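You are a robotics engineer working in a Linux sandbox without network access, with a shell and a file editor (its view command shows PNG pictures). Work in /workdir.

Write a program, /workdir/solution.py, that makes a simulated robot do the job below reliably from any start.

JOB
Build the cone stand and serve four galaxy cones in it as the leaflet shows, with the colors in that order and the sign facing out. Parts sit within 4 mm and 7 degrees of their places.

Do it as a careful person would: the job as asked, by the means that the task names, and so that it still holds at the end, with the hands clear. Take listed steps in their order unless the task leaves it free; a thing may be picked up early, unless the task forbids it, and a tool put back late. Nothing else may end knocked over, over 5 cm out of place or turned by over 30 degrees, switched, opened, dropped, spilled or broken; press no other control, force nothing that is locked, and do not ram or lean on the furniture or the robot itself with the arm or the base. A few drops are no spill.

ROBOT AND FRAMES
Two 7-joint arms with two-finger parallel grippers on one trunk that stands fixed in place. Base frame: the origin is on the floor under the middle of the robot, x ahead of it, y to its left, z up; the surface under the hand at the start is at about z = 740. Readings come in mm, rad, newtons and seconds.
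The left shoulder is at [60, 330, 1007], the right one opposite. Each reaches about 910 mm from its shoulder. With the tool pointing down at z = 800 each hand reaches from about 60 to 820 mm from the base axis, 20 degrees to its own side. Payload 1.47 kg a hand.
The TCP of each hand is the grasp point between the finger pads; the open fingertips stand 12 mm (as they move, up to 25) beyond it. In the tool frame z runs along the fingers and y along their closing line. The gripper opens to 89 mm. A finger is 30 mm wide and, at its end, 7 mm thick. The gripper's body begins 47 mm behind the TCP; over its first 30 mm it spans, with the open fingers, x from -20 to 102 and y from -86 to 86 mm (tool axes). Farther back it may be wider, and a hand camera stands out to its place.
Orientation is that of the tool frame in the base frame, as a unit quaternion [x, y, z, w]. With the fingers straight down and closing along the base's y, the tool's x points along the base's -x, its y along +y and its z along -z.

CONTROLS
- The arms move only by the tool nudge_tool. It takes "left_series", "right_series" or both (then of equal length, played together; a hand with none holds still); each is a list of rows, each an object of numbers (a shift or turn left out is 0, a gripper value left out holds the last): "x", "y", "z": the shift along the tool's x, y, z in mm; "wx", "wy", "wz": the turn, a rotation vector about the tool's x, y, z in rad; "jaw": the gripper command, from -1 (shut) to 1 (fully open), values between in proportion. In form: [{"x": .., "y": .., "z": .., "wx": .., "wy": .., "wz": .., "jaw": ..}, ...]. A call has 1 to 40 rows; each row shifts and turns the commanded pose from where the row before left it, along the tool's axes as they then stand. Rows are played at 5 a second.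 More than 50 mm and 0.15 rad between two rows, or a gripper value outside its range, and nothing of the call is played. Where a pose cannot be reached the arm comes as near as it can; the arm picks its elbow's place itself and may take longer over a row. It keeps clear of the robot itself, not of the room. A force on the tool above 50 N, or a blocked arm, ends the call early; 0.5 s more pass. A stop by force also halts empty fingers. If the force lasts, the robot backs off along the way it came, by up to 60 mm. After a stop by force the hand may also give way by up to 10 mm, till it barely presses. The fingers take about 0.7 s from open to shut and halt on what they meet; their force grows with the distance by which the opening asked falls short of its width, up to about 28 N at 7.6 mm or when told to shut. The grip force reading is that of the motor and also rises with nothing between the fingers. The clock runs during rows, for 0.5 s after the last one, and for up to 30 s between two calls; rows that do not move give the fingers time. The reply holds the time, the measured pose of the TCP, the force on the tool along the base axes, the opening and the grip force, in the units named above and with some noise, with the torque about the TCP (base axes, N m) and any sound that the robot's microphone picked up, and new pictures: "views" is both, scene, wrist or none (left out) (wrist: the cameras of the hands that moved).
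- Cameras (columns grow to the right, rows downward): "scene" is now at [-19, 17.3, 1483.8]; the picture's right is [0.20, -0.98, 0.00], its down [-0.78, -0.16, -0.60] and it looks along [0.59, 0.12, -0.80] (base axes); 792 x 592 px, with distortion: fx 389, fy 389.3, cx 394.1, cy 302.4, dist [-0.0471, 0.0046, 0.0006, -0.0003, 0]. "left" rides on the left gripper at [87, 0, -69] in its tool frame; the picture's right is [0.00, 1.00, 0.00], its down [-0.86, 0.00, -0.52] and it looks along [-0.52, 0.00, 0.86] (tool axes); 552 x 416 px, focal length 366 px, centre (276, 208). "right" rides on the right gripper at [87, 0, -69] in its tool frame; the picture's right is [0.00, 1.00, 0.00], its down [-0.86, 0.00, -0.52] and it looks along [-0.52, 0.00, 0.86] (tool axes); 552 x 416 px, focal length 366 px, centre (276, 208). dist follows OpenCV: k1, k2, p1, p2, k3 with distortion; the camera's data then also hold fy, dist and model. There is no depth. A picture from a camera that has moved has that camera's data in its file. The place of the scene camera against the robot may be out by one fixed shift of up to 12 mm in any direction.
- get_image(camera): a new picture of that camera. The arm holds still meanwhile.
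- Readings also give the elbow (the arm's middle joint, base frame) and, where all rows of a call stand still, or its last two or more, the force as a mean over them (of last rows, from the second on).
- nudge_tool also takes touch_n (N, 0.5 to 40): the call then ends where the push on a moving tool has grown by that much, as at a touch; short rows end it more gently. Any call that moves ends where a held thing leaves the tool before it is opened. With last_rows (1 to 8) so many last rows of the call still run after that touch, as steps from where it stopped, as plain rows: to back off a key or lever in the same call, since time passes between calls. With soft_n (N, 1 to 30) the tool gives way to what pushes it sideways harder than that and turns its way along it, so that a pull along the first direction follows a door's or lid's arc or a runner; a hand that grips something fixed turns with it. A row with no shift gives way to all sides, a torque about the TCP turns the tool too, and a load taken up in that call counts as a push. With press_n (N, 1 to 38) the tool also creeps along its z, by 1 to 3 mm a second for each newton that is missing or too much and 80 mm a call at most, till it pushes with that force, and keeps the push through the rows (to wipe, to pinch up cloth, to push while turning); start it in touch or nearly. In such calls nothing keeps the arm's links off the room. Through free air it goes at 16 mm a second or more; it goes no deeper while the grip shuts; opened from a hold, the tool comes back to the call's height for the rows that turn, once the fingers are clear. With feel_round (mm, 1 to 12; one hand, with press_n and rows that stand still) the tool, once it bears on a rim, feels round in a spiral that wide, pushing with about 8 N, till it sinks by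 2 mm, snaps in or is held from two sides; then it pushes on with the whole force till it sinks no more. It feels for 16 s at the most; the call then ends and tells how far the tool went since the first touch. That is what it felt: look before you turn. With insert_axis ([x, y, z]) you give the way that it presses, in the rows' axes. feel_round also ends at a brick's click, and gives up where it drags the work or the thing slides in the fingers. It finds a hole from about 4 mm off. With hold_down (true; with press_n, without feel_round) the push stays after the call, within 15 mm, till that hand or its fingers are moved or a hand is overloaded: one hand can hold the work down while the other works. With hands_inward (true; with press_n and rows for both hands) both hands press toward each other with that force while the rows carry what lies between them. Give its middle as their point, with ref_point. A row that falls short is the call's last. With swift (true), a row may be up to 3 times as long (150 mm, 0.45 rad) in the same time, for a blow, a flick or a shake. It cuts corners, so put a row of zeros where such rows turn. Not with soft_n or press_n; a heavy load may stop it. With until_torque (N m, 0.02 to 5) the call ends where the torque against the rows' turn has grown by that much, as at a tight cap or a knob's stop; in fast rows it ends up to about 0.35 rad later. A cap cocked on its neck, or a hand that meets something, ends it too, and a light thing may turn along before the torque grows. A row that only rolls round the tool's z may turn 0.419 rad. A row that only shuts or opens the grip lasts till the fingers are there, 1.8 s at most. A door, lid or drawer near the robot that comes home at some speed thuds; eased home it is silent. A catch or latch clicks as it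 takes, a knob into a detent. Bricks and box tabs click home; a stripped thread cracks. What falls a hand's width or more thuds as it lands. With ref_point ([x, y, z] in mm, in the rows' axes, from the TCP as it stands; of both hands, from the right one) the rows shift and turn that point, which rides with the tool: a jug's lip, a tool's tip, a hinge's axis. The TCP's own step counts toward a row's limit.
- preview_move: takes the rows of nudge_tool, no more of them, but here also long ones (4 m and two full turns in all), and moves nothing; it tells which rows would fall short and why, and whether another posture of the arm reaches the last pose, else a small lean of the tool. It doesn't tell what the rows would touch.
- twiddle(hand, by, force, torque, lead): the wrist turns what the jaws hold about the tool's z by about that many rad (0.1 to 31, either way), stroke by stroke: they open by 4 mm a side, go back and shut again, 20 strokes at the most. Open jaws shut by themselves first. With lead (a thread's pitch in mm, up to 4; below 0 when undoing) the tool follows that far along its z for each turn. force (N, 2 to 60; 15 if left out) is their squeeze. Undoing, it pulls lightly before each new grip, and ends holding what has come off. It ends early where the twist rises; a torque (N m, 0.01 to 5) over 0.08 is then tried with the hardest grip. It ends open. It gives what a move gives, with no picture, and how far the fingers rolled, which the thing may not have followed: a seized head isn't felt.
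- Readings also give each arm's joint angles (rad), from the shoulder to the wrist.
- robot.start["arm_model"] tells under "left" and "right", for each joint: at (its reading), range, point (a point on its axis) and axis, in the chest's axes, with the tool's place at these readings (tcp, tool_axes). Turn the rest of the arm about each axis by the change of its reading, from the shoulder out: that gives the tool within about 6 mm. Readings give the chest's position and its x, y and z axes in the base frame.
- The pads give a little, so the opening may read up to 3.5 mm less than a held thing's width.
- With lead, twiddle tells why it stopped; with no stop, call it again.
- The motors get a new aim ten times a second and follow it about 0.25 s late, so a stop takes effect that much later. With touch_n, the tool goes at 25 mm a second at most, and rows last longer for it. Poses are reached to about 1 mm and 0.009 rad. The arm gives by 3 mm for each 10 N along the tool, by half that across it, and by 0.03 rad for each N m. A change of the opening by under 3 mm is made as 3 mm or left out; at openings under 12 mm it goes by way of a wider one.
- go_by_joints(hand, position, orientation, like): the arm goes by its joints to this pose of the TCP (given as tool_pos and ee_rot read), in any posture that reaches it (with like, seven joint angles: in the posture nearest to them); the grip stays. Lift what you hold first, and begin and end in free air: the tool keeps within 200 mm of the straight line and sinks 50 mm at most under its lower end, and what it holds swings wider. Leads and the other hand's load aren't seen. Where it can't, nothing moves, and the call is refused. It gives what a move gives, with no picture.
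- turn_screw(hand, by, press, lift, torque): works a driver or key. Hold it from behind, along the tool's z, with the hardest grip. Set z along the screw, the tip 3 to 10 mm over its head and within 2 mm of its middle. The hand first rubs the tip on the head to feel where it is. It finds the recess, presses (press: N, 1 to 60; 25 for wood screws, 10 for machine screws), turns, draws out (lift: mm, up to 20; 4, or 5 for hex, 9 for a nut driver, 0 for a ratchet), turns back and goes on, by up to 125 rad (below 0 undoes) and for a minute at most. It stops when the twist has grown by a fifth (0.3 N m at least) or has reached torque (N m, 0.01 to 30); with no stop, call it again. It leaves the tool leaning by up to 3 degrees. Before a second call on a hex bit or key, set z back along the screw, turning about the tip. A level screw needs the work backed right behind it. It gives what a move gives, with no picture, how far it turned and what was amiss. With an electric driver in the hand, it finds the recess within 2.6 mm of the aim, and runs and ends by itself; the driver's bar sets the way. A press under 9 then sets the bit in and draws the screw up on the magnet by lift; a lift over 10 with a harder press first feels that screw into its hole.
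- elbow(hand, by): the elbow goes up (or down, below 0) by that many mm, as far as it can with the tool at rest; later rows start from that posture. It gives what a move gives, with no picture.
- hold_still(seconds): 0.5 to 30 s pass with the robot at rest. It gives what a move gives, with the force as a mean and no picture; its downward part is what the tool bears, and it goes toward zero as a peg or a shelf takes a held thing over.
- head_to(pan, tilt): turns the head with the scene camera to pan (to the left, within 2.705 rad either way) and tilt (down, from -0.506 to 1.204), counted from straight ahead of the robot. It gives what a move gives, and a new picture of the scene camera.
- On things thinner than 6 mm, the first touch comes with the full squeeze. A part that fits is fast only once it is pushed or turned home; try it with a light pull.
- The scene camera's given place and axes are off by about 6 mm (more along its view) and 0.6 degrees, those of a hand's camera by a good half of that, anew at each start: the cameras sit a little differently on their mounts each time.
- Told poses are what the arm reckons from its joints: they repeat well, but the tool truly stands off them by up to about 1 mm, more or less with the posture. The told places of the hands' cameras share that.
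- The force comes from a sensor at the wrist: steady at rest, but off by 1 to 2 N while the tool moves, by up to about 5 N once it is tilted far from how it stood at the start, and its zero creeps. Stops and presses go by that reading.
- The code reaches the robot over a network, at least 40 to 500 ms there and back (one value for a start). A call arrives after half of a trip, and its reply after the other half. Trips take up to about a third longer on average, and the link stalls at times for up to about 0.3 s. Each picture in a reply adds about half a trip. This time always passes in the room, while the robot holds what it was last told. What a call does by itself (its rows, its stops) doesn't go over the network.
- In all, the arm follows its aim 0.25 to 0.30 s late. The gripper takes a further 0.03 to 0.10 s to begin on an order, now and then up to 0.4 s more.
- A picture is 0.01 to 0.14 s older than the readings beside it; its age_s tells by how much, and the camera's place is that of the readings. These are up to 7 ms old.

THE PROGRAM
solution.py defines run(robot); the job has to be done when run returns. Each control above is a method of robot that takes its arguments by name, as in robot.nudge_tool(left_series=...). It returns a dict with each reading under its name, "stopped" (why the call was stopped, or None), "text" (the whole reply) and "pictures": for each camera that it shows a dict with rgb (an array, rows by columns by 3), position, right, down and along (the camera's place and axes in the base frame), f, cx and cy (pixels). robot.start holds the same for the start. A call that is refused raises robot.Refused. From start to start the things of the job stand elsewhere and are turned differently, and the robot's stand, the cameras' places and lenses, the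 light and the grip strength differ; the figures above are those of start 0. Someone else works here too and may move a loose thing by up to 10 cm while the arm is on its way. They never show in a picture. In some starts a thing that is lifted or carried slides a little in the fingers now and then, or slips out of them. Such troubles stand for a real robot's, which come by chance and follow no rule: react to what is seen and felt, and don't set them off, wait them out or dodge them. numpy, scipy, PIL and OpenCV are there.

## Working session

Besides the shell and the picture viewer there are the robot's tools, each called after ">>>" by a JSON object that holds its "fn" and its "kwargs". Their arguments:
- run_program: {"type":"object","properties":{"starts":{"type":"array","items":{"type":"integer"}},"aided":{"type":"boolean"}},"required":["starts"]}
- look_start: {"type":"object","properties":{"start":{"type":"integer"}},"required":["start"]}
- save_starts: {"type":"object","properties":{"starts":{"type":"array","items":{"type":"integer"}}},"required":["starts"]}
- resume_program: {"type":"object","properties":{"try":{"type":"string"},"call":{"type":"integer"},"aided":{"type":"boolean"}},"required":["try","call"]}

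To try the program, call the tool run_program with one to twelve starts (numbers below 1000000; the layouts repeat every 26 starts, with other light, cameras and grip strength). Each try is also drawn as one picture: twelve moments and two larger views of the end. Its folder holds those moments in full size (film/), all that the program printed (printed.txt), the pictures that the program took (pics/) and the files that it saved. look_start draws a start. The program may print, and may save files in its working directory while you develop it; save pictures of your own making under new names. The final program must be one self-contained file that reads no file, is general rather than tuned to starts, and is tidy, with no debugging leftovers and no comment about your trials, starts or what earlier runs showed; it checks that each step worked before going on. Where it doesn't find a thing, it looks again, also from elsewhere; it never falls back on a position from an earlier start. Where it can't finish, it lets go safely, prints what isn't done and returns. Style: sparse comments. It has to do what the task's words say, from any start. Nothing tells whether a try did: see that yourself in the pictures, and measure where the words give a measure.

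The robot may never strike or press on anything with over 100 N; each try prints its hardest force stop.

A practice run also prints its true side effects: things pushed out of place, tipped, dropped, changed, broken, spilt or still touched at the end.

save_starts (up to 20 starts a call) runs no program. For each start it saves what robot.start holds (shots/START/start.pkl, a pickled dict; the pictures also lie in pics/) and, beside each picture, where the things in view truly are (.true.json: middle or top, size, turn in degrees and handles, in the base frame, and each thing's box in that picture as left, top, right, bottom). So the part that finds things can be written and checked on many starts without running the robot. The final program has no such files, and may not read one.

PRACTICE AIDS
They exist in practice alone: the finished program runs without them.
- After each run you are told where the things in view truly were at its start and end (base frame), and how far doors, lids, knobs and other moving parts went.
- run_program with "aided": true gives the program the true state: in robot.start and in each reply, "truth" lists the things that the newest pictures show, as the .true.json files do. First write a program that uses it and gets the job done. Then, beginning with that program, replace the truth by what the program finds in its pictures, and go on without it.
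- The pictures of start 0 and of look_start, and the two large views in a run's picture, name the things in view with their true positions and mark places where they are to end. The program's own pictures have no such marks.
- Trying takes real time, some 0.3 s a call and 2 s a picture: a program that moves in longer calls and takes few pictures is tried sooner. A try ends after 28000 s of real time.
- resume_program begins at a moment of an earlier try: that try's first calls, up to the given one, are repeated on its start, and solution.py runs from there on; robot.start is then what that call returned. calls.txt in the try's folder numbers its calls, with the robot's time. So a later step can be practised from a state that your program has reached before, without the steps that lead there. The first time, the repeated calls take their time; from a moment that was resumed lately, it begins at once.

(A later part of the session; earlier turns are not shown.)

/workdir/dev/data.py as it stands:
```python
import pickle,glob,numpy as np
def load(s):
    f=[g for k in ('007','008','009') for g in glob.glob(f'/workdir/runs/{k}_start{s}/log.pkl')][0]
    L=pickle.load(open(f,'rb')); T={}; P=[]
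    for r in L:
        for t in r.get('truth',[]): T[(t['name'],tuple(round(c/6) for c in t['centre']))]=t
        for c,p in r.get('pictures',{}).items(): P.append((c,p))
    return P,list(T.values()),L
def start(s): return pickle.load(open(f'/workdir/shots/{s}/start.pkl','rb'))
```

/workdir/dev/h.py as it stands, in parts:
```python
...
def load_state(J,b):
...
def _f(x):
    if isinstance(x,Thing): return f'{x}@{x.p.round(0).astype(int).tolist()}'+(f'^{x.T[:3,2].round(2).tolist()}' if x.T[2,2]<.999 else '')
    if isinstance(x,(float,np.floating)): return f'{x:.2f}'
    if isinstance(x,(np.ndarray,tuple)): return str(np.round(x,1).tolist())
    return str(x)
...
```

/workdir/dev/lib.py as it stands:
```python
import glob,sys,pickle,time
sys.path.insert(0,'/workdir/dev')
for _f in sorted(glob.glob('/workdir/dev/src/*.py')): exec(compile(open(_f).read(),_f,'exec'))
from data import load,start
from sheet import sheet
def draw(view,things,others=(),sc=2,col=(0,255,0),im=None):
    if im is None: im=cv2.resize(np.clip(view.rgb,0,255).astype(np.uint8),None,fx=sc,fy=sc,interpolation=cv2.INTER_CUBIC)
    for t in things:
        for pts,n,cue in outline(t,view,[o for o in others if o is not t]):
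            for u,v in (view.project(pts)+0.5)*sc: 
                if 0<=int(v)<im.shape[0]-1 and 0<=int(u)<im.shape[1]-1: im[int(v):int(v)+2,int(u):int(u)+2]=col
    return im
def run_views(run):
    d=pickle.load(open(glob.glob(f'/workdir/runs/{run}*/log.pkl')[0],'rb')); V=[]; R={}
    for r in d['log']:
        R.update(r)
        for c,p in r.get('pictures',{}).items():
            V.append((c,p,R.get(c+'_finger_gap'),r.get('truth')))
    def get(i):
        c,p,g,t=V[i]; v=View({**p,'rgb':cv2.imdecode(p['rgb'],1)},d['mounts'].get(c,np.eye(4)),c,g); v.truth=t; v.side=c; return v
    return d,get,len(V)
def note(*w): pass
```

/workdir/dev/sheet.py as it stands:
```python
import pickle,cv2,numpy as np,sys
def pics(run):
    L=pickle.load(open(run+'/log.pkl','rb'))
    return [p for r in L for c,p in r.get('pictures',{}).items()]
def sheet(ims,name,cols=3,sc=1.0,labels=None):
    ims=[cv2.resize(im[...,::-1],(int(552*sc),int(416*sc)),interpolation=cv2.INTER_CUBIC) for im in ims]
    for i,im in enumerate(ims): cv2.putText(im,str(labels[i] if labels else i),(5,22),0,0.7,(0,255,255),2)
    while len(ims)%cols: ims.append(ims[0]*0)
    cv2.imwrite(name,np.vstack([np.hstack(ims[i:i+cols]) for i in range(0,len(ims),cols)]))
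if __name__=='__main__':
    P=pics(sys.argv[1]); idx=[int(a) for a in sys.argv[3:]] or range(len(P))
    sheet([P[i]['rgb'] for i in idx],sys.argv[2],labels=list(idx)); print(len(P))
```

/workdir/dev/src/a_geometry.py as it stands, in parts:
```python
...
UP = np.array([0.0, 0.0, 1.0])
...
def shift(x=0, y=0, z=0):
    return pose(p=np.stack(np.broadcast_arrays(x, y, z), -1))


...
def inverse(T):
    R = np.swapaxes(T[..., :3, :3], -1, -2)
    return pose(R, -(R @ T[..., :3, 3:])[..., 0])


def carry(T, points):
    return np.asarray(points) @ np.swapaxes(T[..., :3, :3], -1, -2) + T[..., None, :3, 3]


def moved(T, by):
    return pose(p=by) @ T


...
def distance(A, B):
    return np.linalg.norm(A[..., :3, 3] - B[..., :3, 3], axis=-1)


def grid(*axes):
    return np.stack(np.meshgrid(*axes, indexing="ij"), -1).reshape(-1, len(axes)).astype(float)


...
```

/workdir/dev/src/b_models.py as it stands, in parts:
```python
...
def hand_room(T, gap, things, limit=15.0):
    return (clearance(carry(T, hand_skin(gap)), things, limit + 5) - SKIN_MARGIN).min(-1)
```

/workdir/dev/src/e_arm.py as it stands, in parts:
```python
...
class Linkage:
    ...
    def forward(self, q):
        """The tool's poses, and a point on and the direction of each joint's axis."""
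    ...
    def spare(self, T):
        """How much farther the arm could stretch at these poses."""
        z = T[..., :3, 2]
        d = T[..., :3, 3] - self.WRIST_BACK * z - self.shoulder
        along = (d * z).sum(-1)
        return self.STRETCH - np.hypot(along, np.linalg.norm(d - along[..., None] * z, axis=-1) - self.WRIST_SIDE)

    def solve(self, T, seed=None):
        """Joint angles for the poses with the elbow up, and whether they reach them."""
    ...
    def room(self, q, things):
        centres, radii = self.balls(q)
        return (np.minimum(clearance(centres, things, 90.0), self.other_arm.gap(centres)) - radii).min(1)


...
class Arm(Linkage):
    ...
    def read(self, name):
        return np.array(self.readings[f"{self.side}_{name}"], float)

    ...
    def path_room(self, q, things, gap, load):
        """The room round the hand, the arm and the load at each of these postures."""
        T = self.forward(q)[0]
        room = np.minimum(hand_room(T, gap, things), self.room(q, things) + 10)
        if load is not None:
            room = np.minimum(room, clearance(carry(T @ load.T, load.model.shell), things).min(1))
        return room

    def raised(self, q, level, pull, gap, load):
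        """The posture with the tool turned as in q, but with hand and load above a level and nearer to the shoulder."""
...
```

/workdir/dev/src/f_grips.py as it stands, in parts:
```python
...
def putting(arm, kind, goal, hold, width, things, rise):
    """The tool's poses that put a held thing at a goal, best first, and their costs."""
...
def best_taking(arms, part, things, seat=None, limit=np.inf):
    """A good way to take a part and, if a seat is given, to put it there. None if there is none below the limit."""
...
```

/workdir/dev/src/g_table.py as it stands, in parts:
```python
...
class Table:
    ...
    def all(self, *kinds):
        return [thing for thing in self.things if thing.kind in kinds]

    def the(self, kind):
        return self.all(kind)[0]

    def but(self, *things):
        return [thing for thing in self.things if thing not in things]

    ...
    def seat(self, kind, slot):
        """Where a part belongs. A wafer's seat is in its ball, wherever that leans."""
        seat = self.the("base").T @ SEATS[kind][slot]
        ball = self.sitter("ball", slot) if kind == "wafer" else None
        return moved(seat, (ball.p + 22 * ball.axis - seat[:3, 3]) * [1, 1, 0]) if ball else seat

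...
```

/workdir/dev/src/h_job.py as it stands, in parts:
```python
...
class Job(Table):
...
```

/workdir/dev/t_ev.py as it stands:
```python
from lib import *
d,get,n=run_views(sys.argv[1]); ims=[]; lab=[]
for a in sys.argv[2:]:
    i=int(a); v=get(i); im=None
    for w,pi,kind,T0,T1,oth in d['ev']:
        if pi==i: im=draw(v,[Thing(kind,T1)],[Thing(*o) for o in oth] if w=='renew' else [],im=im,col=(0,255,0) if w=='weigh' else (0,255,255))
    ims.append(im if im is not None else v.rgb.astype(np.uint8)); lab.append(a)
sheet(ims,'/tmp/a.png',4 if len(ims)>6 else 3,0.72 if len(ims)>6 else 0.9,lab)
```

>>> {"fn": "run_program", "kwargs": {"starts": [30,31,34,35,37,40,41,43,44,45,49,51], "aided": true}}

```text
start 30: the program ran to its end; ended at 1221 s after 633 calls; force stops 0; side effects: none; picture: runs/035_start30/film.png
truly, at the start (base frame, mm): cone stand base middle [464.0, 126.0, 749.0], turned 5.0 degrees; galaxy sign middle [797.0, -215.0, 772.0], turned -90.0 degrees; stand pillar middle [422.0, -116.0, 782.0], turned 63.0 degrees; stand pillar middle [678.0, -293.0, 782.0], turned -58.0 degrees; holed rail middle [651.0, 371.0, 764.0], turned 0.0 degrees; waffle cone middle [435.0, 402.0, 754.0], turned -148.0 degrees; blue ice cream ball middle [411.0, -224.0, 762.0], turned 168.0 degrees; wafer roll middle [616.0, -248.0, 783.0], turned -90.0 degrees; waffle cone middle [513.0, 256.0, 754.0], turned 117.0 degrees; pink ice cream ball middle [582.0, -157.0, 771.0], turned -57.0 degrees; wafer roll middle [652.0, -248.0, 783.0], turned -90.0 degrees; waffle cone middle [720.0, 536.0, 761.0], turned 170.0 degrees; black ice cream ball middle [923.0, -179.0, 762.0], turned 103.0 degrees; wafer roll middle [688.0, -248.0,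 783.0], turned -90.0 degrees; waffle cone middle [877.0, 447.0, 754.0], turned 94.0 degrees; purple ice cream ball middle [448.0, -3.0, 762.0], turned -77.0 degrees
truly, at the end (base frame, mm): cone stand base middle [462.0, 122.0, 749.0], turned 4.0 degrees; galaxy sign middle [466.0, 80.0, 774.0], turned 4.0 degrees; stand pillar middle [313.0, 125.0, 791.0], turned 97.0 degrees; stand pillar middle [609.0, 147.0, 791.0], turned -24.0 degrees; holed rail middle [462.0, 136.0, 828.0], turned 4.0 degrees; waffle cone middle [361.0, 127.0, 805.0], turned 170.0 degrees; blue ice cream ball middle [362.0, 126.0, 877.0], turned -144.0 degrees; wafer roll middle [619.0, -248.0, 783.0], turned -90.0 degrees; waffle cone middle [427.0, 133.0, 805.0], turned -45.0 degrees; pink ice cream ball middle [427.0, 131.0, 877.0], turned -52.0 degrees; wafer roll middle [655.0, -248.0, 783.0], turned -90.0 degrees; waffle cone middle [495.0, 139.0, 806.0], turned 2.0 degrees; black ice cream ball middle [923.0, -179.0, 762.0], turned 102.0 degrees; wafer roll middle [691.0, -248.0, 783.0], turned -90.0 degrees; waffle cone middle [562.0, 144.0, 806.0], turned 79.0 degrees; purple ice cream ball middle [561.0, 148.0, 877.0], turned -97.0 degrees
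there is no clear way for the right hand
there is no clear way for the right hand
there is no clear way for the right hand
there is no clear way for the right hand
there is no clear way for the right hand
there is no clear way for the right hand
there is no clear way for the right hand
there is no clear way for the right hand
there is no clear way for the right hand
there is no clear way for the right hand
there is no clear way for the right hand
there is no clear way for the right hand
there is no clear way for the right hand
there is no clear way for the right hand
there is no clear way for the right hand
there is no clear way for the right hand
there is no clear way for the right hand
there is no clear way for the right hand
there is no clear way for the right hand
there is no clear way for the right hand
there is no clear way for the right hand
The job is not finished: too much has gone wrong.
Not in place: ball 3, wafer 1, wafer 2, wafer 3, wafer 4

start 31: the simulator could not run this start; take another

start 34: the program ran to its end; ended at 1069 s after 543 calls; force stops 0; side effects: none; picture: runs/035_start34/film.png
truly, at the start (base frame, mm): cone stand base middle [506.0, 132.0, 749.0], turned -10.0 degrees; galaxy sign middle [797.0, -215.0, 772.0], turned -90.0 degrees; stand pillar middle [391.0, -172.0, 782.0], turned -89.0 degrees; stand pillar middle [383.0, -14.0, 782.0], turned -27.0 degrees; holed rail middle [651.0, 371.0, 764.0], turned 0.0 degrees; waffle cone middle [396.0, 381.0, 754.0], turned 154.0 degrees; blue ice cream ball middle [486.0, -5.0, 762.0], turned -97.0 degrees; wafer roll middle [616.0, -248.0, 783.0], turned -90.0 degrees; waffle cone middle [700.0, 552.0, 754.0], turned 73.0 degrees; pink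 ice cream ball middle [343.0, -259.0, 762.0], turned 66.0 degrees; wafer roll middle [652.0, -248.0, 783.0], turned -90.0 degrees; waffle cone middle [617.0, 533.0, 762.0], turned -175.0 degrees; black ice cream ball middle [585.0, -315.0, 762.0], turned 88.0 degrees; wafer roll middle [688.0, -248.0, 783.0], turned -90.0 degrees; waffle cone middle [865.0, 501.0, 754.0], turned 169.0 degrees; purple ice cream ball middle [913.0, -161.0, 762.0], turned -128.0 degrees
truly, at the end (base frame, mm): cone stand base middle [506.0, 133.0, 749.0], turned -10.0 degrees; galaxy sign middle [499.0, 91.0, 774.0], turned -10.0 degrees; stand pillar middle [363.0, 173.0, 791.0], turned -59.0 degrees; holed rail middle [509.0, 146.0, 828.0], turned -10.0 degrees; waffle cone middle [409.0, 164.0, 805.0], turned 172.0 degrees; blue ice cream ball middle [411.0, 164.0, 877.0], turned -112.0 degrees; wafer roll middle [616.0, -248.0, 783.0], turned -90.0 degrees; waffle cone middle [542.0, 141.0, 805.0], turned 156.0 degrees; pink ice cream ball middle [476.0, 153.0, 877.0], turned 156.0 degrees; wafer roll middle [652.0, -248.0, 783.0], turned -90.0 degrees; waffle cone middle [476.0, 153.0, 805.0], turned -73.0 degrees; black ice cream ball middle [541.0, 142.0, 877.0], turned -92.0 degrees; wafer roll middle [688.0, -248.0, 783.0], turned -90.0 degrees; waffle cone middle [610.0, 129.0, 806.0], turned 23.0 degrees; purple ice cream ball middle [914.0, -160.0, 762.0], turned -127.0 degrees; wafer roll middle [724.0, -248.0, 783.0], turned -90.0 degrees
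the sign has to be taken another way
there is no clear way for the right hand
there is no clear way for the right hand
there is no clear way for the right hand
there is no clear way for the right hand
there is no clear way for the right hand
there is no clear way for the right hand
there is no clear way for the right hand
there is no clear way for the right hand
there is no clear way for the right hand
there is no clear way for the right hand
there is no clear way for the right hand
there is no clear way for the right hand
there is no clear way for the right hand
there is no clear way for the right hand
there is no clear way for the right hand
there is no clear way for the right hand
there is no clear way for the right hand
there is no clear way for the right hand
there is no clear way for the right hand
there is no clear way for the right hand
The job is not finished: too much has gone wrong.
Not in place: ball 4, wafer 1, wafer 2, wafer 3, wafer 4

start 35: the simulator could not run this start; take another

start 37: the simulator could not run this start; take another

start 40: the simulator could not run this start; take another

start 41: the program ran to its end; ended at 1500 s after 730 calls; force stops 0; side effects: none; picture: runs/035_start41/film.png
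truly, at the start (base frame, mm): cone stand base middle [615.0, 127.0, 749.0], turned -95.0 degrees; galaxy sign middle [808.0, -228.0, 772.0], turned -84.0 degrees; stand pillar middle [701.0, -354.0, 751.0], turned 4.0 degrees; stand pillar middle [418.0, -40.0, 782.0], turned 83.0 degrees; holed rail middle [651.0, 371.0, 764.0], turned 0.0 degrees; waffle cone middle [454.0, 476.0, 754.0], turned -161.0 degrees; blue ice cream ball middle [534.0, -221.0, 771.0], turned 76.0 degrees; wafer roll middle [632.0, -279.0, 783.0], turned -84.0 degrees; waffle cone middle [411.0, 141.0, 754.0], turned -159.0 degrees; pink ice cream ball middle [360.0, -21.0, 762.0], turned -86.0 degrees; wafer roll middle [668.0, -276.0, 783.0], turned -84.0 degrees; waffle cone middle [380.0, 318.0, 754.0], turned -118.0 degrees; black ice cream ball middle [742.0, -179.0, 771.0], turned 56.0 degrees; wafer roll middle [703.0, -272.0, 783.0], turned -84.0 degrees; waffle cone middle [549.0, 540.0, 754.0], turned 91.0 degrees; purple ice cream ball middle [923.0, -190.0, 762.0], turned -162.0 degrees
truly, at the end (base frame, mm): cone stand base middle [615.0, 127.0, 749.0], turned -95.0 degrees; galaxy sign middle [576.0, 131.0, 774.0], turned -95.0 degrees; stand pillar middle [588.0, -25.0, 769.0], turned -85.0 degrees; stand pillar middle [602.0, 272.0, 769.0], turned 93.0 degrees; holed rail middle [497.0, 129.0, 772.0], turned -95.0 degrees; waffle cone middle [520.0, 92.0, 783.0], turned 137.0 degrees; blue ice cream ball middle [293.0, 307.0, 764.0], turned -36.0 degrees; wafer roll middle [632.0, -279.0, 783.0], turned -84.0 degrees; waffle cone middle [525.0, 160.0, 783.0], turned 65.0 degrees; pink ice cream ball middle [396.0, 189.0, 762.0], turned -74.0 degrees; wafer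 roll middle [667.0, -276.0, 783.0], turned -84.0 degrees; waffle cone middle [509.0, 231.0, 766.0], turned 84.0 degrees; black ice cream ball middle [342.0, 163.0, 763.0], turned 35.0 degrees; wafer roll middle [703.0, -272.0, 783.0], turned -84.0 degrees; waffle cone middle [495.0, 28.0, 767.0], turned 80.0 degrees; purple ice cream ball middle [394.0, -34.0, 762.0], turned -134.0 degrees
the blue ball is no longer in the left hand
the blue ball is no longer in the left hand
the blue ball has to be taken another way
the blue ball doesn't go in
The job is not finished: there is no place to put the blue ball down.
Not in place: ball 1, wafer 1, wafer 2, wafer 3, wafer 4

start 43: the simulator could not run this start; take another

start 44: the program ran to its end; ended at 449 s after 234 calls; force stops 0; side effects: cone rail is still touched; picture: runs/035_start44/film.png
truly, at the start (base frame, mm): cone stand base middle [472.0, 106.0, 749.0], turned -14.0 degrees; galaxy sign middle [847.0, -215.0, 772.0], turned -90.0 degrees; stand pillar middle [515.0, -39.0, 782.0], turned -133.0 degrees; stand pillar middle [746.0, -171.0, 791.0], turned 104.0 degrees; holed rail middle [701.0, 371.0, 764.0], turned 0.0 degrees; waffle cone middle [466.0, 433.0, 754.0], turned -179.0 degrees; blue ice cream ball middle [544.0, -296.0, 766.0], turned -8.0 degrees; wafer roll middle [666.0, -248.0, 783.0], turned -90.0 degrees; waffle cone middle [917.0, 455.0, 754.0], turned 4.0 degrees; pink ice cream ball middle [689.0, -64.0, 762.0], turned -54.0 degrees; wafer roll middle [702.0, -248.0, 783.0], turned -90.0 degrees; waffle cone middle [840.0, 541.0, 754.0], turned -79.0 degrees; black ice cream ball middle [746.0, -311.0, 762.0], turned -94.0 degrees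; wafer roll middle [738.0, -248.0, 783.0], turned -90.0 degrees; waffle cone middle [812.0, 470.0, 803.0], turned -90.0 degrees; purple ice cream ball middle [359.0, -97.0, 762.0], turned 4.0 degrees
truly, at the end (base frame, mm): cone stand base middle [472.0, 106.0, 749.0], turned -14.0 degrees; galaxy sign middle [461.0, 66.0, 774.0], turned -14.0 degrees; stand pillar middle [331.0, 156.0, 791.0], turned -98.0 degrees; stand pillar middle [619.0, 84.0, 791.0], turned 133.0 degrees; holed rail middle [702.0, 365.0, 764.0], turned -1.0 degrees; waffle cone middle [466.0, 433.0, 754.0], turned -179.0 degrees; blue ice cream ball middle [543.0, -296.0, 766.0], turned -7.0 degrees; wafer roll middle [662.0, -248.0, 783.0], turned -90.0 degrees; waffle cone middle [917.0, 455.0, 754.0], turned 4.0 degrees; pink ice cream ball middle [689.0, -64.0, 762.0], turned -54.0 degrees; wafer roll middle [698.0, -248.0, 783.0], turned -90.0 degrees; waffle cone middle [840.0, 541.0, 754.0], turned -79.0 degrees; black ice cream ball middle [746.0, -311.0, 762.0], turned -94.0 degrees; wafer roll middle [734.0, -248.0, 783.0], turned -90.0 degrees; waffle cone middle [812.0, 470.0, 803.0], turned -90.0 degrees; purple ice cream ball middle [359.0, -97.0, 762.0], turned 4.0 degrees
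the sign has to be taken another way
the left hand was stopped: stopped in row 9 (left hand): the held thing left the tool; the commanded pose is now the measured one
The job is not finished: there is no place to put the rail down.
Not in place: rail 1, cone 1, cone 2, cone 3, cone 4, ball 1, ball 2, ball 3, ball 4, wafer 1, wafer 2, wafer 3, wafer 4

start 45: the simulator could not run this start; take another

start 49: the simulator could not run this start; take another

start 51: the simulator could not run this start; take another
```

```bash
cd /workdir/runs; ls -la --time-style=full-iso | grep 035 | cut -c30-; for d in 035*; do echo $d $(ls $d | tr '\n' ' '); done; free -m; cd ../dev; python3 t_sum.py 035 | cut -c1-330 | grep -v "no clear way"
```

```text
6 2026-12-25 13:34:37.223341373 +0000 035_start30
6 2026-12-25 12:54:50.515341373 +0000 035_start31
6 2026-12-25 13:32:05.803341373 +0000 035_start34
6 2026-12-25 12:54:15.199341373 +0000 035_start35
6 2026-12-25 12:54:12.251341373 +0000 035_start37
6 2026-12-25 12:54:18.239341373 +0000 035_start40
6 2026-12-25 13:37:03.751341373 +0000 035_start41
6 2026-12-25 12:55:26.611341373 +0000 035_start43
6 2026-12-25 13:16:07.707341373 +0000 035_start44
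6 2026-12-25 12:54:43.271341373 +0000 035_start45
6 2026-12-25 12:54:51.503341373 +0000 035_start49
6 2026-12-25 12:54:46.915341373 +0000 035_start51
035_start30 calls.txt film film.png log.pkl notes.txt pics printed.txt solution.py
035_start31 notes.txt pics printed.txt solution.py
035_start34 calls.txt film film.png log.pkl notes.txt pics printed.txt solution.py
035_start35 notes.txt pics printed.txt solution.py
035_start37 notes.txt pics printed.txt solution.py
035_start40 notes.txt pics printed.txt solution.py
035_start41 calls.txt film film.png log.pkl notes.txt pics printed.txt solution.py
035_start43 notes.txt pics printed.txt solution.py
035_start44 calls.txt film film.png log.pkl notes.txt pics printed.txt solution.py
035_start45 notes.txt pics printed.txt solution.py
035_start49 notes.txt pics printed.txt solution.py
035_start51 notes.txt pics printed.txt solution.py
               total        used        free      shared  buff/cache   available
Mem:            3984         352        3556          13         299        3632
Swap:              0           0           0
== 035_start30
 blpiblpu
76: sign(799,-216)>0 R6 [p23 renew sign d2.5/2.4° s0.94 e2.9/5°] [p24 renew sign d0.5/0.1° s0.94 e3.0/5°] g0.1 [p27 weigh sign d1.1/1.5° s0.93 e3.1/0°] i3.5 i11.8 i3.3 [p28 weigh sign d0.5/0.1° s0.87 e3.1/2°] i3.1 i3.2 i10.3 i12.4 i10.4 i3.4 i9.1 i2.9 i3.1 [p29 weigh sign d1.8/0.0° s0.88 e4.8/1°] i11.6 i12.7 i12.5 i11.9 i4.2 [p3
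184: pillar(422,-117)>0 R0 g-0.3 i5.0 i6.8 i-1.6
224: pillar(679,-294)>1 R1 g-0.3 i-1.0
261: rail(652,370)>0 L2 g0.0 [p50 weigh rail d0.1/0.2° s0.99 e1.1/0°] i-0.5
299: cone(436,401)>0 L4 g-1.5/7N [p58 weigh cone d0.2/1.4° s0.98 e2.6/0°] i-0.6
336: cone(515,256)>1 L4 g-1.1/7N [p65 weigh cone d1.5/1.6° s0.99 e2.2/1°] i8.7 i-1.1
376: cone(721,536)>2 L8 g-1.1/9N i-0.9
414: cone(878,445)>relay L13 g-1.7/5N [p78 rest 5.28] [p81 renew cone d3.5/0.5° s0.97 e1.1/1°]
454: cone(393,-392)>3 R4 g-2.1/5N [p86 weigh cone d0.5/0.4° s0.88 e0.9/0°] i-0.9
495: blue ball(411,-225)>0 R8 g-0.2 i0.8 [p95 renew blue ball d3.9/0.5° s0.72 e0.8/0°]
532: purple ball(448,-4)>3 L8 g0.2 i0.4
567: pink ball(583,-158)>1 R8 g-0.6 i0.7
cpu 282 1197s
== 035_start31
 136s
== 035_start34
 blpiblpu
76: sign(798,-214)>0 R6 [p24 trouble the sign has to be taken another way]
93: sign(797,-214)>0 R6 g0.1 [p30 weigh sign d1.2/0.4° s0.92 e0.4/0°] i-0.2
137: pillar(391,-172)>0 R0 g-0.3 i0.3
174: pillar(383,-13)>1 R1 g-0.3 i0.3
211: rail(651,372)>0 L2 g0.0 [p51 weigh rail d0.1/0.3° s0.98 e1.6/0°] i0.1
249: cone(396,382)>0 L4 g-1.5/8N [p59 still cone d0.0/0.0° s1.0 e3.6/0°] i1.1
286: cone(617,533)>1 L5 g-1.9/4N [p66 still cone d0.0/0.0° s1.0 e3.5/1°] i1.2
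324: cone(700,553)>2 L14 g-1.1/8N i-0.4
361: cone(865,503)>3 L14 g-1.1/8N i1.1
398: pink ball(343,-259)>1 R9 g0.2 i0.3
439: black ball(586,-314)>2 R8 g0.2 i1.0
476: blue ball(486,-5)>0 L8 g-0.2 i0.4
cpu 349 1045s
== 035_start35
 127s
== 035_start37
 114s
== 035_start40
 136s
== 035_start41
 blpiblpu
73: sign(810,-230)>0 R8 g0.1 [p27 weigh sign d1.3/0.2° s0.92 e2.3/0°] i2.2
120: pillar(419,-40)>0 L0 g-0.2 i0.1
158: pillar(701,-355)>1 R12 [p39 renew pillar d1.4/1.3° s0.73 e3.9/2°] g0.1 [p41 still pillar d0.0/0.0° s1.0 e4.1/2°] [p42 weigh pillar d2.1/3.8° s0.77 e3.3/2°] i-0.5
198: rail(651,371)>0 L2 g0.0 [p48 weigh rail d0.1/0.3° s0.99 e0.9/0°] [p49 weigh rail d0.1/0.4° s0.97 e0.2/0°] i-0.5
238: cone(380,318)>0 L4 g-1.2/7N [p56 weigh cone d1.7/2.8° s0.93 e1.7/1°] i-0.6
275: cone(412,140)>1 L4 g-1.2/7N i-0.6
311: cone(454,476)>2 L4 g-0.4/7N [p70 weigh cone d0.1/0.1° s0.95 e2.4/3°] i8.9 i8.4 i-1.3
356: cone(550,540)>3 L6 g-1.2/9N i0.5
397: pink ball(362,-22)>1 L8 g0.3 [p84 still pink ball d0.0/0.0° s1.0 e0.5/4°] i1.7
432: blue ball(535,-222)>0 L10 g0.3 [p89 trouble the blue ball is no longer in the left hand]
452: [p91 seek ball@[542, -224, 772] 0.97 ]
460: blue ball(542,-224)>0 L10 g-0.5 [p95 trouble the blue ball is no longer in the left hand]
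487: [p97 seek ball@[639, -68, 763] 0.65]
495: black ball(742,-180)>2 R11 g-0.1 [p102 weigh black ball d1.3/1.0° s0.53 e1.1/4°] i1.4 [p104 renew black ball d4.9/0.5° s0.66 e1.6/0°]
532: purple ball(924,-192)>3 R16 g-0.5 i0.7 [p111 renew purple ball d4.0/1.0° s0.72 e1.7/0°]
569: blue ball(639,-68)>relay R8 [p112 renew blue ball d2.7/4.7° s0.46 e4.4/37°] [p113 renew blue ball d1.9/1.0° s0.44 e3.9/37°] g0.8 [p115 still blue ball d0.0/0.0° s1.0 e4.0/38°] [p115 rest 8.64] [p116 still blue ball d0.0/0.0° s1.0 e4.4/65°] [p118 renew blue ball d3.9/3.7° s0.42 e2.6/60°]
603: blue ball(448,31)>0 L7 [p119 renew blue ball d1.7/19.7° s0.49 e1.1/42°] [p120 renew blue ball d1.4/20.9° s0.56 e0.9/21°] [p120 trouble the blue ball has to be taken another way]
619: blue ball(447,33)>0 L7 [p121 renew blue ball d1.2/2.1° s0.47 e1.1/23°] [p122 renew blue ball d1.7/4.5° s0.42 e1.0/18°] g-0.1 [p124 weigh blue ball d1.8/2.2° s0.38 e2.2/14°] [p125 weigh blue ball d0.6/0.3° s0.38 e1.8/69°] i5.2 i5.4 i5.0 [p126 still blue ball d0.0/0.0° s1.0 e2.1/69°] i6.3 i5.9 i5.6 i5.4 i5.7 i5.5 i6.1 i5.2 i6
725: [p127 rest inf] [p127 rest inf]
cpu 134 1486s
== 035_start43
 120s
== 035_start44
 blpiblpu
74: sign(849,-217)>0 R13 [p24 trouble the sign has to be taken another way]
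91: sign(849,-215)>0 R14 [p26 renew sign d3.5/1.9° s0.96 e3.8/2°] [p27 renew sign d1.8/1.4° s0.98 e3.3/1°] g0.1 [p30 weigh sign d1.5/1.0° s0.95 e4.7/0°] i-3.0 [p33 renew sign d3.2/0.3° s0.97 e2.1/0°]
139: pillar(517,-40)>0 R0 g-0.3 i-0.4
176: pillar(748,-173)>1 R1 [p41 renew pillar d4.7/0.3° s0.94 e2.5/0°] g-0.3 i0.8
211: rail(702,371)>0 L2 g0.0 [p50 trouble the left hand was stopped: stopped in row 9 (left hand): the held thing left the tool; the commanded pose is n]
232: [p50 rest inf] [p50 rest inf]
cpu 93 444s
== 035_start45
 157s
== 035_start49
 144s
== 035_start51
 [p21 check leaflet d6.8/0.0° s0.53] 119s
```

```bash
cd /workdir/dev; export OMP_NUM_THREADS=1 OPENBLAS_NUM_THREADS=1; tail -22 ../runs/035_start30/notes.txt | cut -c1-170; cat > job0.py <<'E'
from lib import *
import types
exec(open('/workdir/dev/h.py').read().split('def _f(x)')[0])
def job_at(run,call):
    d=pickle.load(open(glob.glob(f'/workdir/runs/{run}*/log.pkl')[0],'rb'))
    s=dict(start(0)); R={}
    for r in d['log']:
        if r['n']<=call: R.update(r)
    s.update({k:v for k,v in R.items() if k!='pictures'})
    J=Job(types.SimpleNamespace(start=s,Refused=KeyError)); load_state(J,d['ck'][call]); return J,d
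E
cat > t_tmp.py <<'E'
from job0 import *
J,d=job_at('035_start30',604) if 0 else (None,None)
d=pickle.load(open('/workdir/runs/035_start30/log.pkl','rb')); print(list(d['ck'])[-6:])
J,d=job_at('035_start30',list(d['ck'])[-3])
part=[b for b in J.all('ball') if b.colour=='black'][0]; print(part.p, J.the('leaflet').p)
t=best_taking(J.arms,part,J.but(part),J.seat('ball',2)); arm=t.arm
T=part.T@t.spin@t.hold@shift(z=-100); print(t.cost,T.round(2))
goal,ok=arm.solve(T); print(goal,ok,arm.q,arm.T[:3,3])
start=arm.q; gap=70
for level,pull in [(855, 0), (900, 0), (900, 70), (970, 0), (970, 90), (1040, 0), (1040, 120), (0, 0)]:
    corners=[start,*[arm.raised(q,level,pull,gap,None) for q in (start,goal[0])],goal[0]]
    path=np.vstack([start]+[np.linspace(a,b,2+int(np.abs(b-a)@[30,30,24,24,12,12,6]))[1:] for a,b in zip(corners,corners[1:])])
    P=arm.forward(path)[0]; room=arm.path_room(path,J.things,gap,None)
    needed=np.minimum(np.minimum(room[0]+distance(P,P[0])/10,room[-1]+distance(P,P[-1])/10)-2,14)
    i=(room-needed).argmin(); print(level,pull,len(path),i,room[i].round(1),needed[i].round(1),P[i,:3,3].round(),hand_room(P[i],gap,J.things).round(1),arm.room(path[i:i+1],J.things).round(1), room[-1].round(1))
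E
python3 t_tmp.py
```

```text
[627 p113 1166s] rest 45.72
[627 p113 1166s] trouble there is no clear way for the right hand
[627 p113 1166s] step 
[627 p113 1166s] rest 45.72
[627 p113 1166s] trouble there is no clear way for the right hand
[627 p113 1166s] step 
[627 p113 1166s] rest 45.72
[627 p113 1166s] trouble there is no clear way for the right hand
[627 p113 1166s] step 
[627 p113 1166s] rest 45.72
[627 p113 1166s] trouble there is no clear way for the right hand
[627 p113 1166s] step 
[627 p113 1166s] rest 45.72
[627 p113 1166s] trouble there is no clear way for the right hand
[627 p113 1166s] step 
[627 p113 1166s] rest 45.72
[627 p113 1166s] trouble there is no clear way for the right hand
[627 p113 1166s] step 
[627 p113 1166s] rest 45.72
[627 p113 1166s] trouble there is no clear way for the right hand
[628 p113 1197s] rest 8.66
cpu 282
[454, 495, 532, 567, 605, 627]
[ 923.23521938 -180.23641577  761.9313688 ] [769.01157649 105.96383839 739.99997495]
17.37936739454814 [[ 6.4000e-01  9.0000e-02  7.7000e-01  8.4092e+02]
 [ 5.0000e-02 -1.0000e+00  7.0000e-02 -1.8804e+02]
 [ 7.7000e-01 -1.0000e-02 -6.4000e-01  8.3144e+02]
 [ 0.0000e+00  0.0000e+00  0.0000e+00  1.0000e+00]]
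[[ 0.30587487  0.95860181 -0.17149052  1.45783156 -0.02857759 -0.1375581
   0.21871321]] [ True] [-0.665 -0.382 -0.267  2.021 -0.094  1.487  0.141] [ 259.7 -640.2 1101.3]
855 0 132 18 15.0 14.0 [ 272. -645. 1099.] 15.0 [20.] 15.0
900 0 133 18 15.0 14.0 [ 272. -645. 1099.] 15.0 [20.] 15.0
900 70 159 4 15.0 14.0 [ 253. -631. 1102.] 15.0 [20.] 15.0
970 0 136 18 15.0 14.0 [ 272. -645. 1100.] 15.0 [20.] 15.0
970 90 169 4 15.0 14.0 [ 252. -629. 1102.] 15.0 [20.] 15.0
1040 0 140 18 15.0 14.0 [ 273. -644. 1101.] 15.0 [20.] 15.0
1040 120 173 3 15.0 14.0 [ 253. -631. 1102.] 15.0 [20.] 15.0
0 0 132 18 15.0 14.0 [ 272. -645. 1098.] 15.0 [20.] 15.0
```

```bash
cd /workdir/dev; export OMP_NUM_THREADS=1 OPENBLAS_NUM_THREADS=1; grep -A12 "^\[605" ../runs/035_start30/notes.txt | cut -c1-170 | head -14; cat > t_tmp.py <<'E'
from job0 import *
J,d=job_at('035_start30',627)
arm=J.arms[1]; print(arm.T.round(2),arm.q,arm.load.T.round(2),arm.gap,arm.spare(arm.T))
poses,cost=putting(arm,'ball',J.seat('ball',2),inverse(arm.load.T),arm.gap,J.things,33); print(cost[:8])
T=moved(poses[0],UP*33)
goal,ok=arm.solve(T); print(goal,ok)
start=arm.q; gap=arm.gap; load=arm.load
for level,pull in [(855, 0), (900, 0), (900, 70), (970, 0), (970, 90), (1040, 0), (1040, 120), (0, 0)]:
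    corners=[start,*[arm.raised(q,level,pull,gap,load) for q in (start,goal[0])],goal[0]]
    path=np.vstack([start]+[np.linspace(a,b,2+int(np.abs(b-a)@[30,30,24,24,12,12,6]))[1:] for a,b in zip(corners,corners[1:])])
    P=arm.forward(path)[0]; room=arm.path_room(path,J.things,gap,load)
    needed=np.minimum(np.minimum(room[0]+distance(P,P[0])/10,room[-1]+distance(P,P[-1])/10)-2,14)
    i=(room-needed).argmin(); print(level,pull,len(path),i,room[i].round(1),needed[i].round(1),P[i,:3,3].round(),hand_room(P[i],gap,J.things).round(1),arm.room(path[i:i+1],J.things).round(1), room[0].round(1), room[-1].round(1),arm.forward(corners[1])[0][0,:3,3].round())
print(carry(J.the('leaflet').T,grid([0,202],[-212,212],[0])))
E
python3 t_tmp.py;  python3 t_ev.py 035_start30 108 109 110 111 112 113
```

```text
[605 p109 1129s] renew pink ball [427.3, 130.8, 877.7] d[-0.7, -2.9, 0.1] 0.4deg 0.79 err[0.3, -0.2, 0.7] tilt0.3/1
[605 p109 1129s] step 
[605 p109 1129s] plan black ball@[923, -180, 762] 2 True 17.81 right 53.31
[612 p110 1143s] renew black ball [923.9, -180.1, 762.8] d[0.6, 0.2, 0.9] 1.7deg 0.86 err[0.9, -1.1, 0.8] tilt2.2/0
[617 p111 1150s] renew black ball [923.7, -180.0, 762.9] d[-0.1, 0.0, 0.1] 0.8deg 0.78 err[0.7, -1.0, 0.9] tilt2.1/0
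[621 p111 1158s] gripped black ball@[924, -180, 763] 28.00 0 53.10 53.31
[627 p113 1166s] still black ball [924.1, -179.6, 828.3] d[0,0,0] 0.0deg 1.0 err[1.1, -0.6, 0.3] tilt2.0/1
[627 p113 1166s] trouble there is no clear way for the right hand
[627 p113 1166s] step 
[627 p113 1166s] rest 45.72
[627 p113 1166s] trouble there is no clear way for the right hand
[627 p113 1166s] step 
[627 p113 1166s] rest 45.72
[627 p113 1166s] trouble there is no clear way for the right hand
[[ 6.500e-01  8.000e-02  7.600e-01  9.180e+02]
 [ 2.000e-02 -1.000e+00  8.000e-02 -1.803e+02]
 [ 7.600e-01 -4.000e-02 -6.500e-01  8.332e+02]
 [ 0.000e+00  0.000e+00  0.000e+00  1.000e+00]] [ 0.115  1.314  0.108  0.747 -0.421  0.227  0.398] [[ 0.64  0.    0.77 -0.53]
 [ 0.   -1.   -0.   -0.06]
 [ 0.77  0.   -0.64  7.82]
 [ 0.    0.    0.    1.  ]] 53.1 10.140032125907737
[5.87981347]
[[ 0.54267427  0.40133773  0.1207657   1.87994795  1.20145609  0.71698718
  -1.90680568]] [ True]
855 0 117 102 -17.7 14.0 [554. 111. 903.] 3.9 [20.] 6.3 11.0 [ 918. -181.  883.]
900 0 118 33 -9.5 14.0 [ 875. -119.  918.] -9.5 [20.] 6.3 11.0 [ 918. -181.  928.]
900 70 151 143 2.6 11.7 [478. 114. 921.] 2.6 [20.] 6.3 11.0 [ 849. -193.  928.]
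970 0 125 33 -3.4 14.0 [ 880. -140.  993.] -3.4 [20.] 6.3 11.0 [ 909. -182.  998.]
970 90 159 15 1.5 10.5 [ 902. -175.  893.] 1.5 [20.] 6.3 11.0 [ 830. -196.  998.]
1040 0 132 11 8.9 14.0 [ 922. -184.  931.] 8.9 [20.] 6.3 11.0 [ 899. -184. 1068.]
1040 120 171 16 2.7 12.6 [ 902. -176.  915.] 2.7 [20.] 6.3 11.0 [ 800. -201. 1068.]
0 0 117 102 -19.4 14.0 [554. 111. 899.] 1.5 [20.] 6.3 11.0 [ 918. -181.  834.]
[[ 768.54620594 -106.03565083  740.00000784]
 [ 769.47694705  317.96332761  739.99994205]
 [ 970.54571926 -106.47906994  740.00012099]
 [ 971.47646036  317.5199085   740.0000552 ]]
```

View /tmp/a.png

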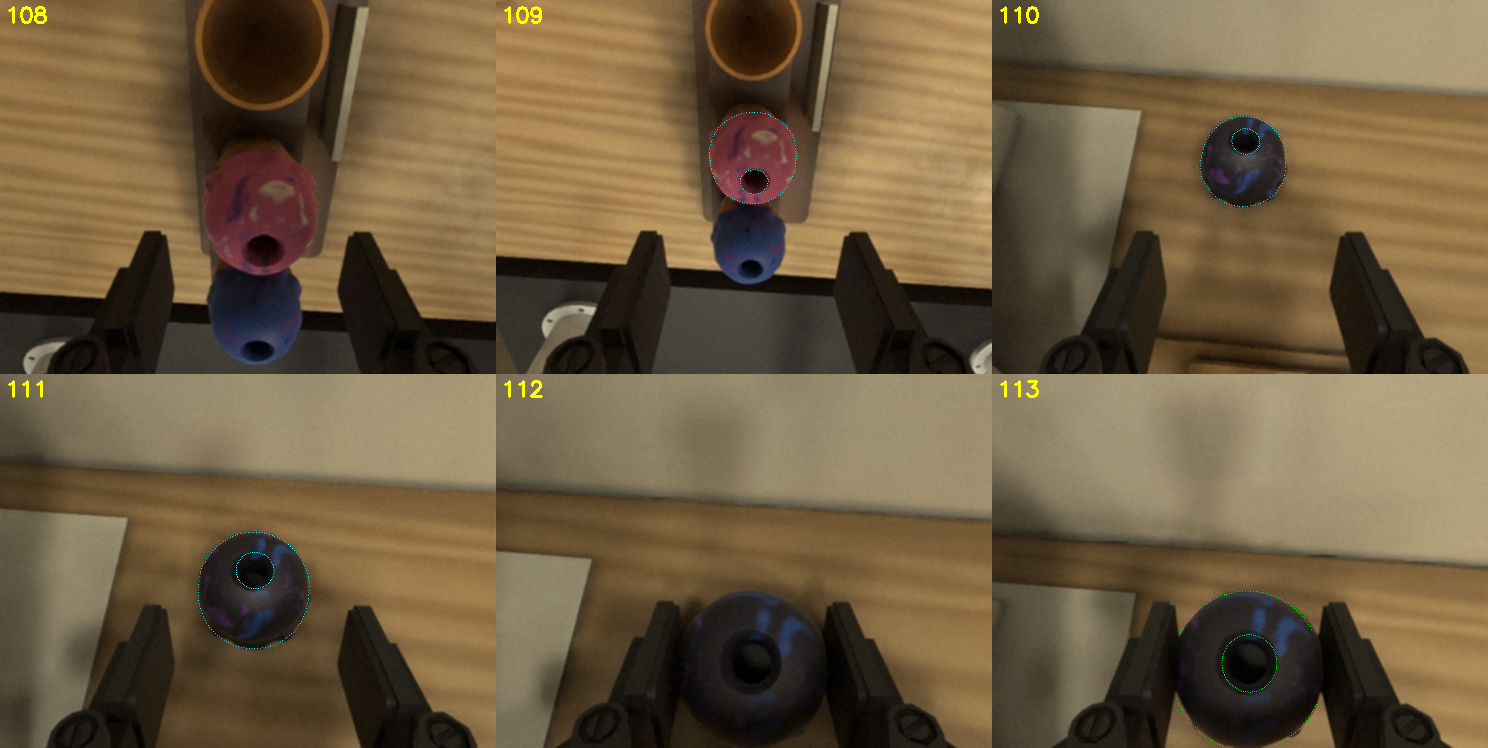

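```bash
cd /workdir/dev; export OMP_NUM_THREADS=1 OPENBLAS_NUM_THREADS=1; cat t_log.py; python3 t_log.py 035_start44 224 234 | cut -c1-260;  python3 t_log.py 035_start41 446 453 | cut -c1-260; python3 t_log.py 035_start41 478 488 | cut -c1-260; python3 t_log.py 035_start41 720 730 | cut -c1-260
```

```text
from lib import *
d=pickle.load(open(glob.glob(f'/workdir/runs/{sys.argv[1]}*/log.pkl')[0],'rb')); a,b=map(int,sys.argv[2:4]); R={}
for r in d['log']:
    R.update(r)
    if a<=r['n']<=b:
        n,k=r['call']; side=[s for s in HANDS if s+'_series' in k or k.get('hand')==s or k.get('camera')==s]
        if not side or n=='get_image': print(r['n'],n); continue
        s=side[0]; rows=k.get(s+'_series',[])
        print(r['n'],n[:5],s[0],len(rows),f"{R['clock']:.1f}",np.round(R[s+'_tool_pos']).astype(int),'z',Rotation.from_quat(R[s+'_ee_rot']).as_matrix()[:,2].round(2),'q',np.round(R[s+'_joint angles'],1),'F',np.round(R[s+'_force']).astype(int),'g',R[s+'_finger_gap'],(r['stopped'] or '')[:60])
224 get_image
225 nudge l 9 433.8 [702 372 784] z [-0.01  0.   -1.  ] q [-0.1  0.8  0.1  1.4 -0.1  0.9 -0. ] F [0 0 0] g 69.9 
226 nudge l 1 434.9 [702 371 784] z [-0.    0.01 -1.  ] q [-0.1  0.8  0.1  1.4 -0.1  0.9 -0. ] F [0 0 0] g 69.9 
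227 nudge l 1 436.0 [702 372 784] z [ 0. -0. -1.] q [-0.1  0.8  0.1  1.4 -0.1  0.9 -0. ] F [0 0 0] g 69.9 
228 nudge l 3 438.0 [703 372 785] z [ 0. -0. -1.] q [-0.1  0.8  0.1  1.4 -0.1  0.9 -0. ] F [0 0 2] g 54.0 
229 hold_still
230 get_image
231 nudge l 3 441.5 [702 372 799] z [-0.01  0.01 -1.  ] q [-0.1  0.8  0.1  1.4 -0.1  1.  -0. ] F [ 0  0 -1] g 54.0 
232 nudge l 11 444.2 [703 372 839] z [-0.01 -0.01 -1.  ] q [-0.1  0.7  0.1  1.4 -0.1  1.1 -0. ] F [0 0 0] g 5.2 stopped in row 9 (left hand): the held thing left the tool; 
233 nudge l 25 447.9 [703 371 792] z [-0.01 -0.01 -1.  ] q [-0.1  0.8  0.1  1.4 -0.1  1.  -0. ] F [0 0 0] g 0.0 stopped in row 14 (left hand): the force on the tool changed
234 nudge r 1 449.1 [ 260 -640 1100] z [ 0.   -0.01 -1.  ] q [-0.8 -0.4 -0.1  2.  -0.   1.5  0.1] F [0 0 0] g 31.3 
446 nudge l 1 905.1 [ 540 -226  777] z [ 0.17 -0.05 -0.99] q [ 0.8  1.1  0.1  0.9 -0.2  1.   0.5] F [0 0 0] g 69.9 
447 nudge l 1 906.5 [ 540 -225  778] z [ 0.17 -0.06 -0.98] q [ 0.8  1.1  0.1  1.  -0.2  0.9  0.5] F [ 0  0 -1] g 69.9 
448 nudge l 3 908.6 [ 540 -225  778] z [ 0.17 -0.06 -0.98] q [ 0.8  1.1  0.1  1.  -0.2  0.9  0.5] F [ 0  1 -1] g 53.6 
449 hold_still
450 get_image
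451 nudge l 3 912.7 [ 540 -225  793] z [ 0.17 -0.05 -0.99] q [ 0.8  1.1  0.1  1.  -0.2  1.   0.5] F [ 1  0 -1] g 53.6 
452 nudge l 10 915.1 [ 540 -226  830] z [ 0.17 -0.05 -0.98] q [ 0.8  1.   0.1  0.9 -0.2  1.1  0.5] F [ 1  1 -1] g 0.0 stopped in row 8 (left hand): the held thing left the tool; 
453 nudge l 39 924.5 [ 260  640 1100] z [ 0.  0. -1.] q [-0.4 -0.4 -0.5  2.  -0.2  1.5  0.2] F [1 0 0] g 0.0 
478 nudge l 1 980.1 [ 544 -229  776] z [ 0.08 -0.13 -0.99] q [ 0.7  1.1  0.2  0.9 -0.2  1.  -0.4] F [0 0 0] g 69.2 
479 nudge l 1 981.5 [ 544 -229  776] z [ 0.07 -0.13 -0.99] q [ 0.7  1.1  0.2  0.9 -0.2  1.  -0.4] F [1 0 0] g 69.2 
480 nudge l 3 983.5 [ 544 -229  776] z [ 0.07 -0.13 -0.99] q [ 0.7  1.1  0.2  0.9 -0.2  1.  -0.4] F [0 0 0] g 52.8 
481 hold_still
482 get_image
483 nudge l 4 987.8 [ 543 -230  792] z [ 0.08 -0.13 -0.99] q [ 0.7  1.1  0.2  0.9 -0.2  1.  -0.4] F [ 1  0 -1] g 52.8 
484 nudge l 10 991.1 [ 545 -229  841] z [ 0.07 -0.12 -0.99] q [ 0.8  1.1  0.2  0.8 -0.2  1.1 -0.4] F [ 1  0 -2] g 52.8 
485 hold_still
486 get_image
487 nudge l 21 996.7 [ 591  -84 1001] z [ 0.06 -0.13 -0.99] q [ 0.5  0.7  0.2  1.1 -0.1  1.3 -0.6] F [ 1  0 -1] g 0.0 stopped in row 9 (left hand): the held thing left the tool; 
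488 nudge l 30 1004.1 [ 260  640 1100] z [ 0.  0. -1.] q [-0.5 -0.4 -0.4  2.  -0.2  1.5  0.2] F [ 1  0 -1] g 0.0 
720 nudge l 14 1475.5 [633 228 881] z [ 0.65 -0.17 -0.74] q [-0.4  0.4  0.8  2.2  1.2 -0.3 -1.3] F [0 0 0] g 53.2 stopped in row 9 (left hand): the force on the tool changed 
721 nudge l 3 1477.2 [634 228 887] z [ 0.65 -0.17 -0.74] q [-0.4  0.3  0.7  2.2  1.2 -0.2 -1.3] F [ 0  0 -2] g 53.2 
722 nudge l 4 1479.2 [623 232 887] z [ 0.65 -0.18 -0.74] q [-0.5  0.3  0.9  2.3  1.2 -0.3 -1.3] F [ 0  0 -2] g 53.2 
723 nudge l 14 1482.0 [623 232 880] z [ 0.65 -0.18 -0.74] q [-0.5  0.4  0.9  2.3  1.1 -0.3 -1.2] F [0 0 0] g 53.2 stopped in row 9 (left hand): the force on the tool changed 
724 nudge l 3 1483.6 [623 232 887] z [ 0.65 -0.17 -0.74] q [-0.5  0.3  0.9  2.3  1.2 -0.3 -1.3] F [ 0  0 -2] g 53.2 
725 nudge l 5 1485.7 [627 230 908] z [ 0.65 -0.17 -0.74] q [-0.1  0.2  0.4  2.3  1.1 -0.1 -1.1] F [ 0  0 -3] g 53.2 
726 nudge l 40 1488.7 [629 230 881] z [ 0.65 -0.17 -0.74] q [-0.5  0.4  0.9  2.2  1.2 -0.3 -1.3] F [ 1  0 -1] g 53.2 stopped in row 9 (left hand): the force on the tool changed 
727 nudge l 3 1490.8 [628 229 881] z [ 0.65 -0.17 -0.74] q [-0.5  0.4  0.9  2.2  1.2 -0.3 -1.3] F [ 0  0 -1] g 88.9 
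728 nudge l 7 1493.5 [600 238 914] z [ 0.65 -0.17 -0.74] q [-0.4  0.1  0.8  2.3  1.2 -0.1 -1.2] F [ 0  0 -1] g 88.9 
729 nudge l 20 1498.9 [ 261  641 1101] z [-0.  0. -1.] q [-1.2 -0.4  0.2  2.   0.1  1.5 -0. ] F [ 1  0 -1] g 88.9 
730 nudge r 1 1500.2 [ 260 -640 1100] z [-0.   -0.01 -1.  ] q [-0.8 -0.4 -0.1  2.  -0.1  1.5  0.1] F [0 0 1] g 61.9 
```

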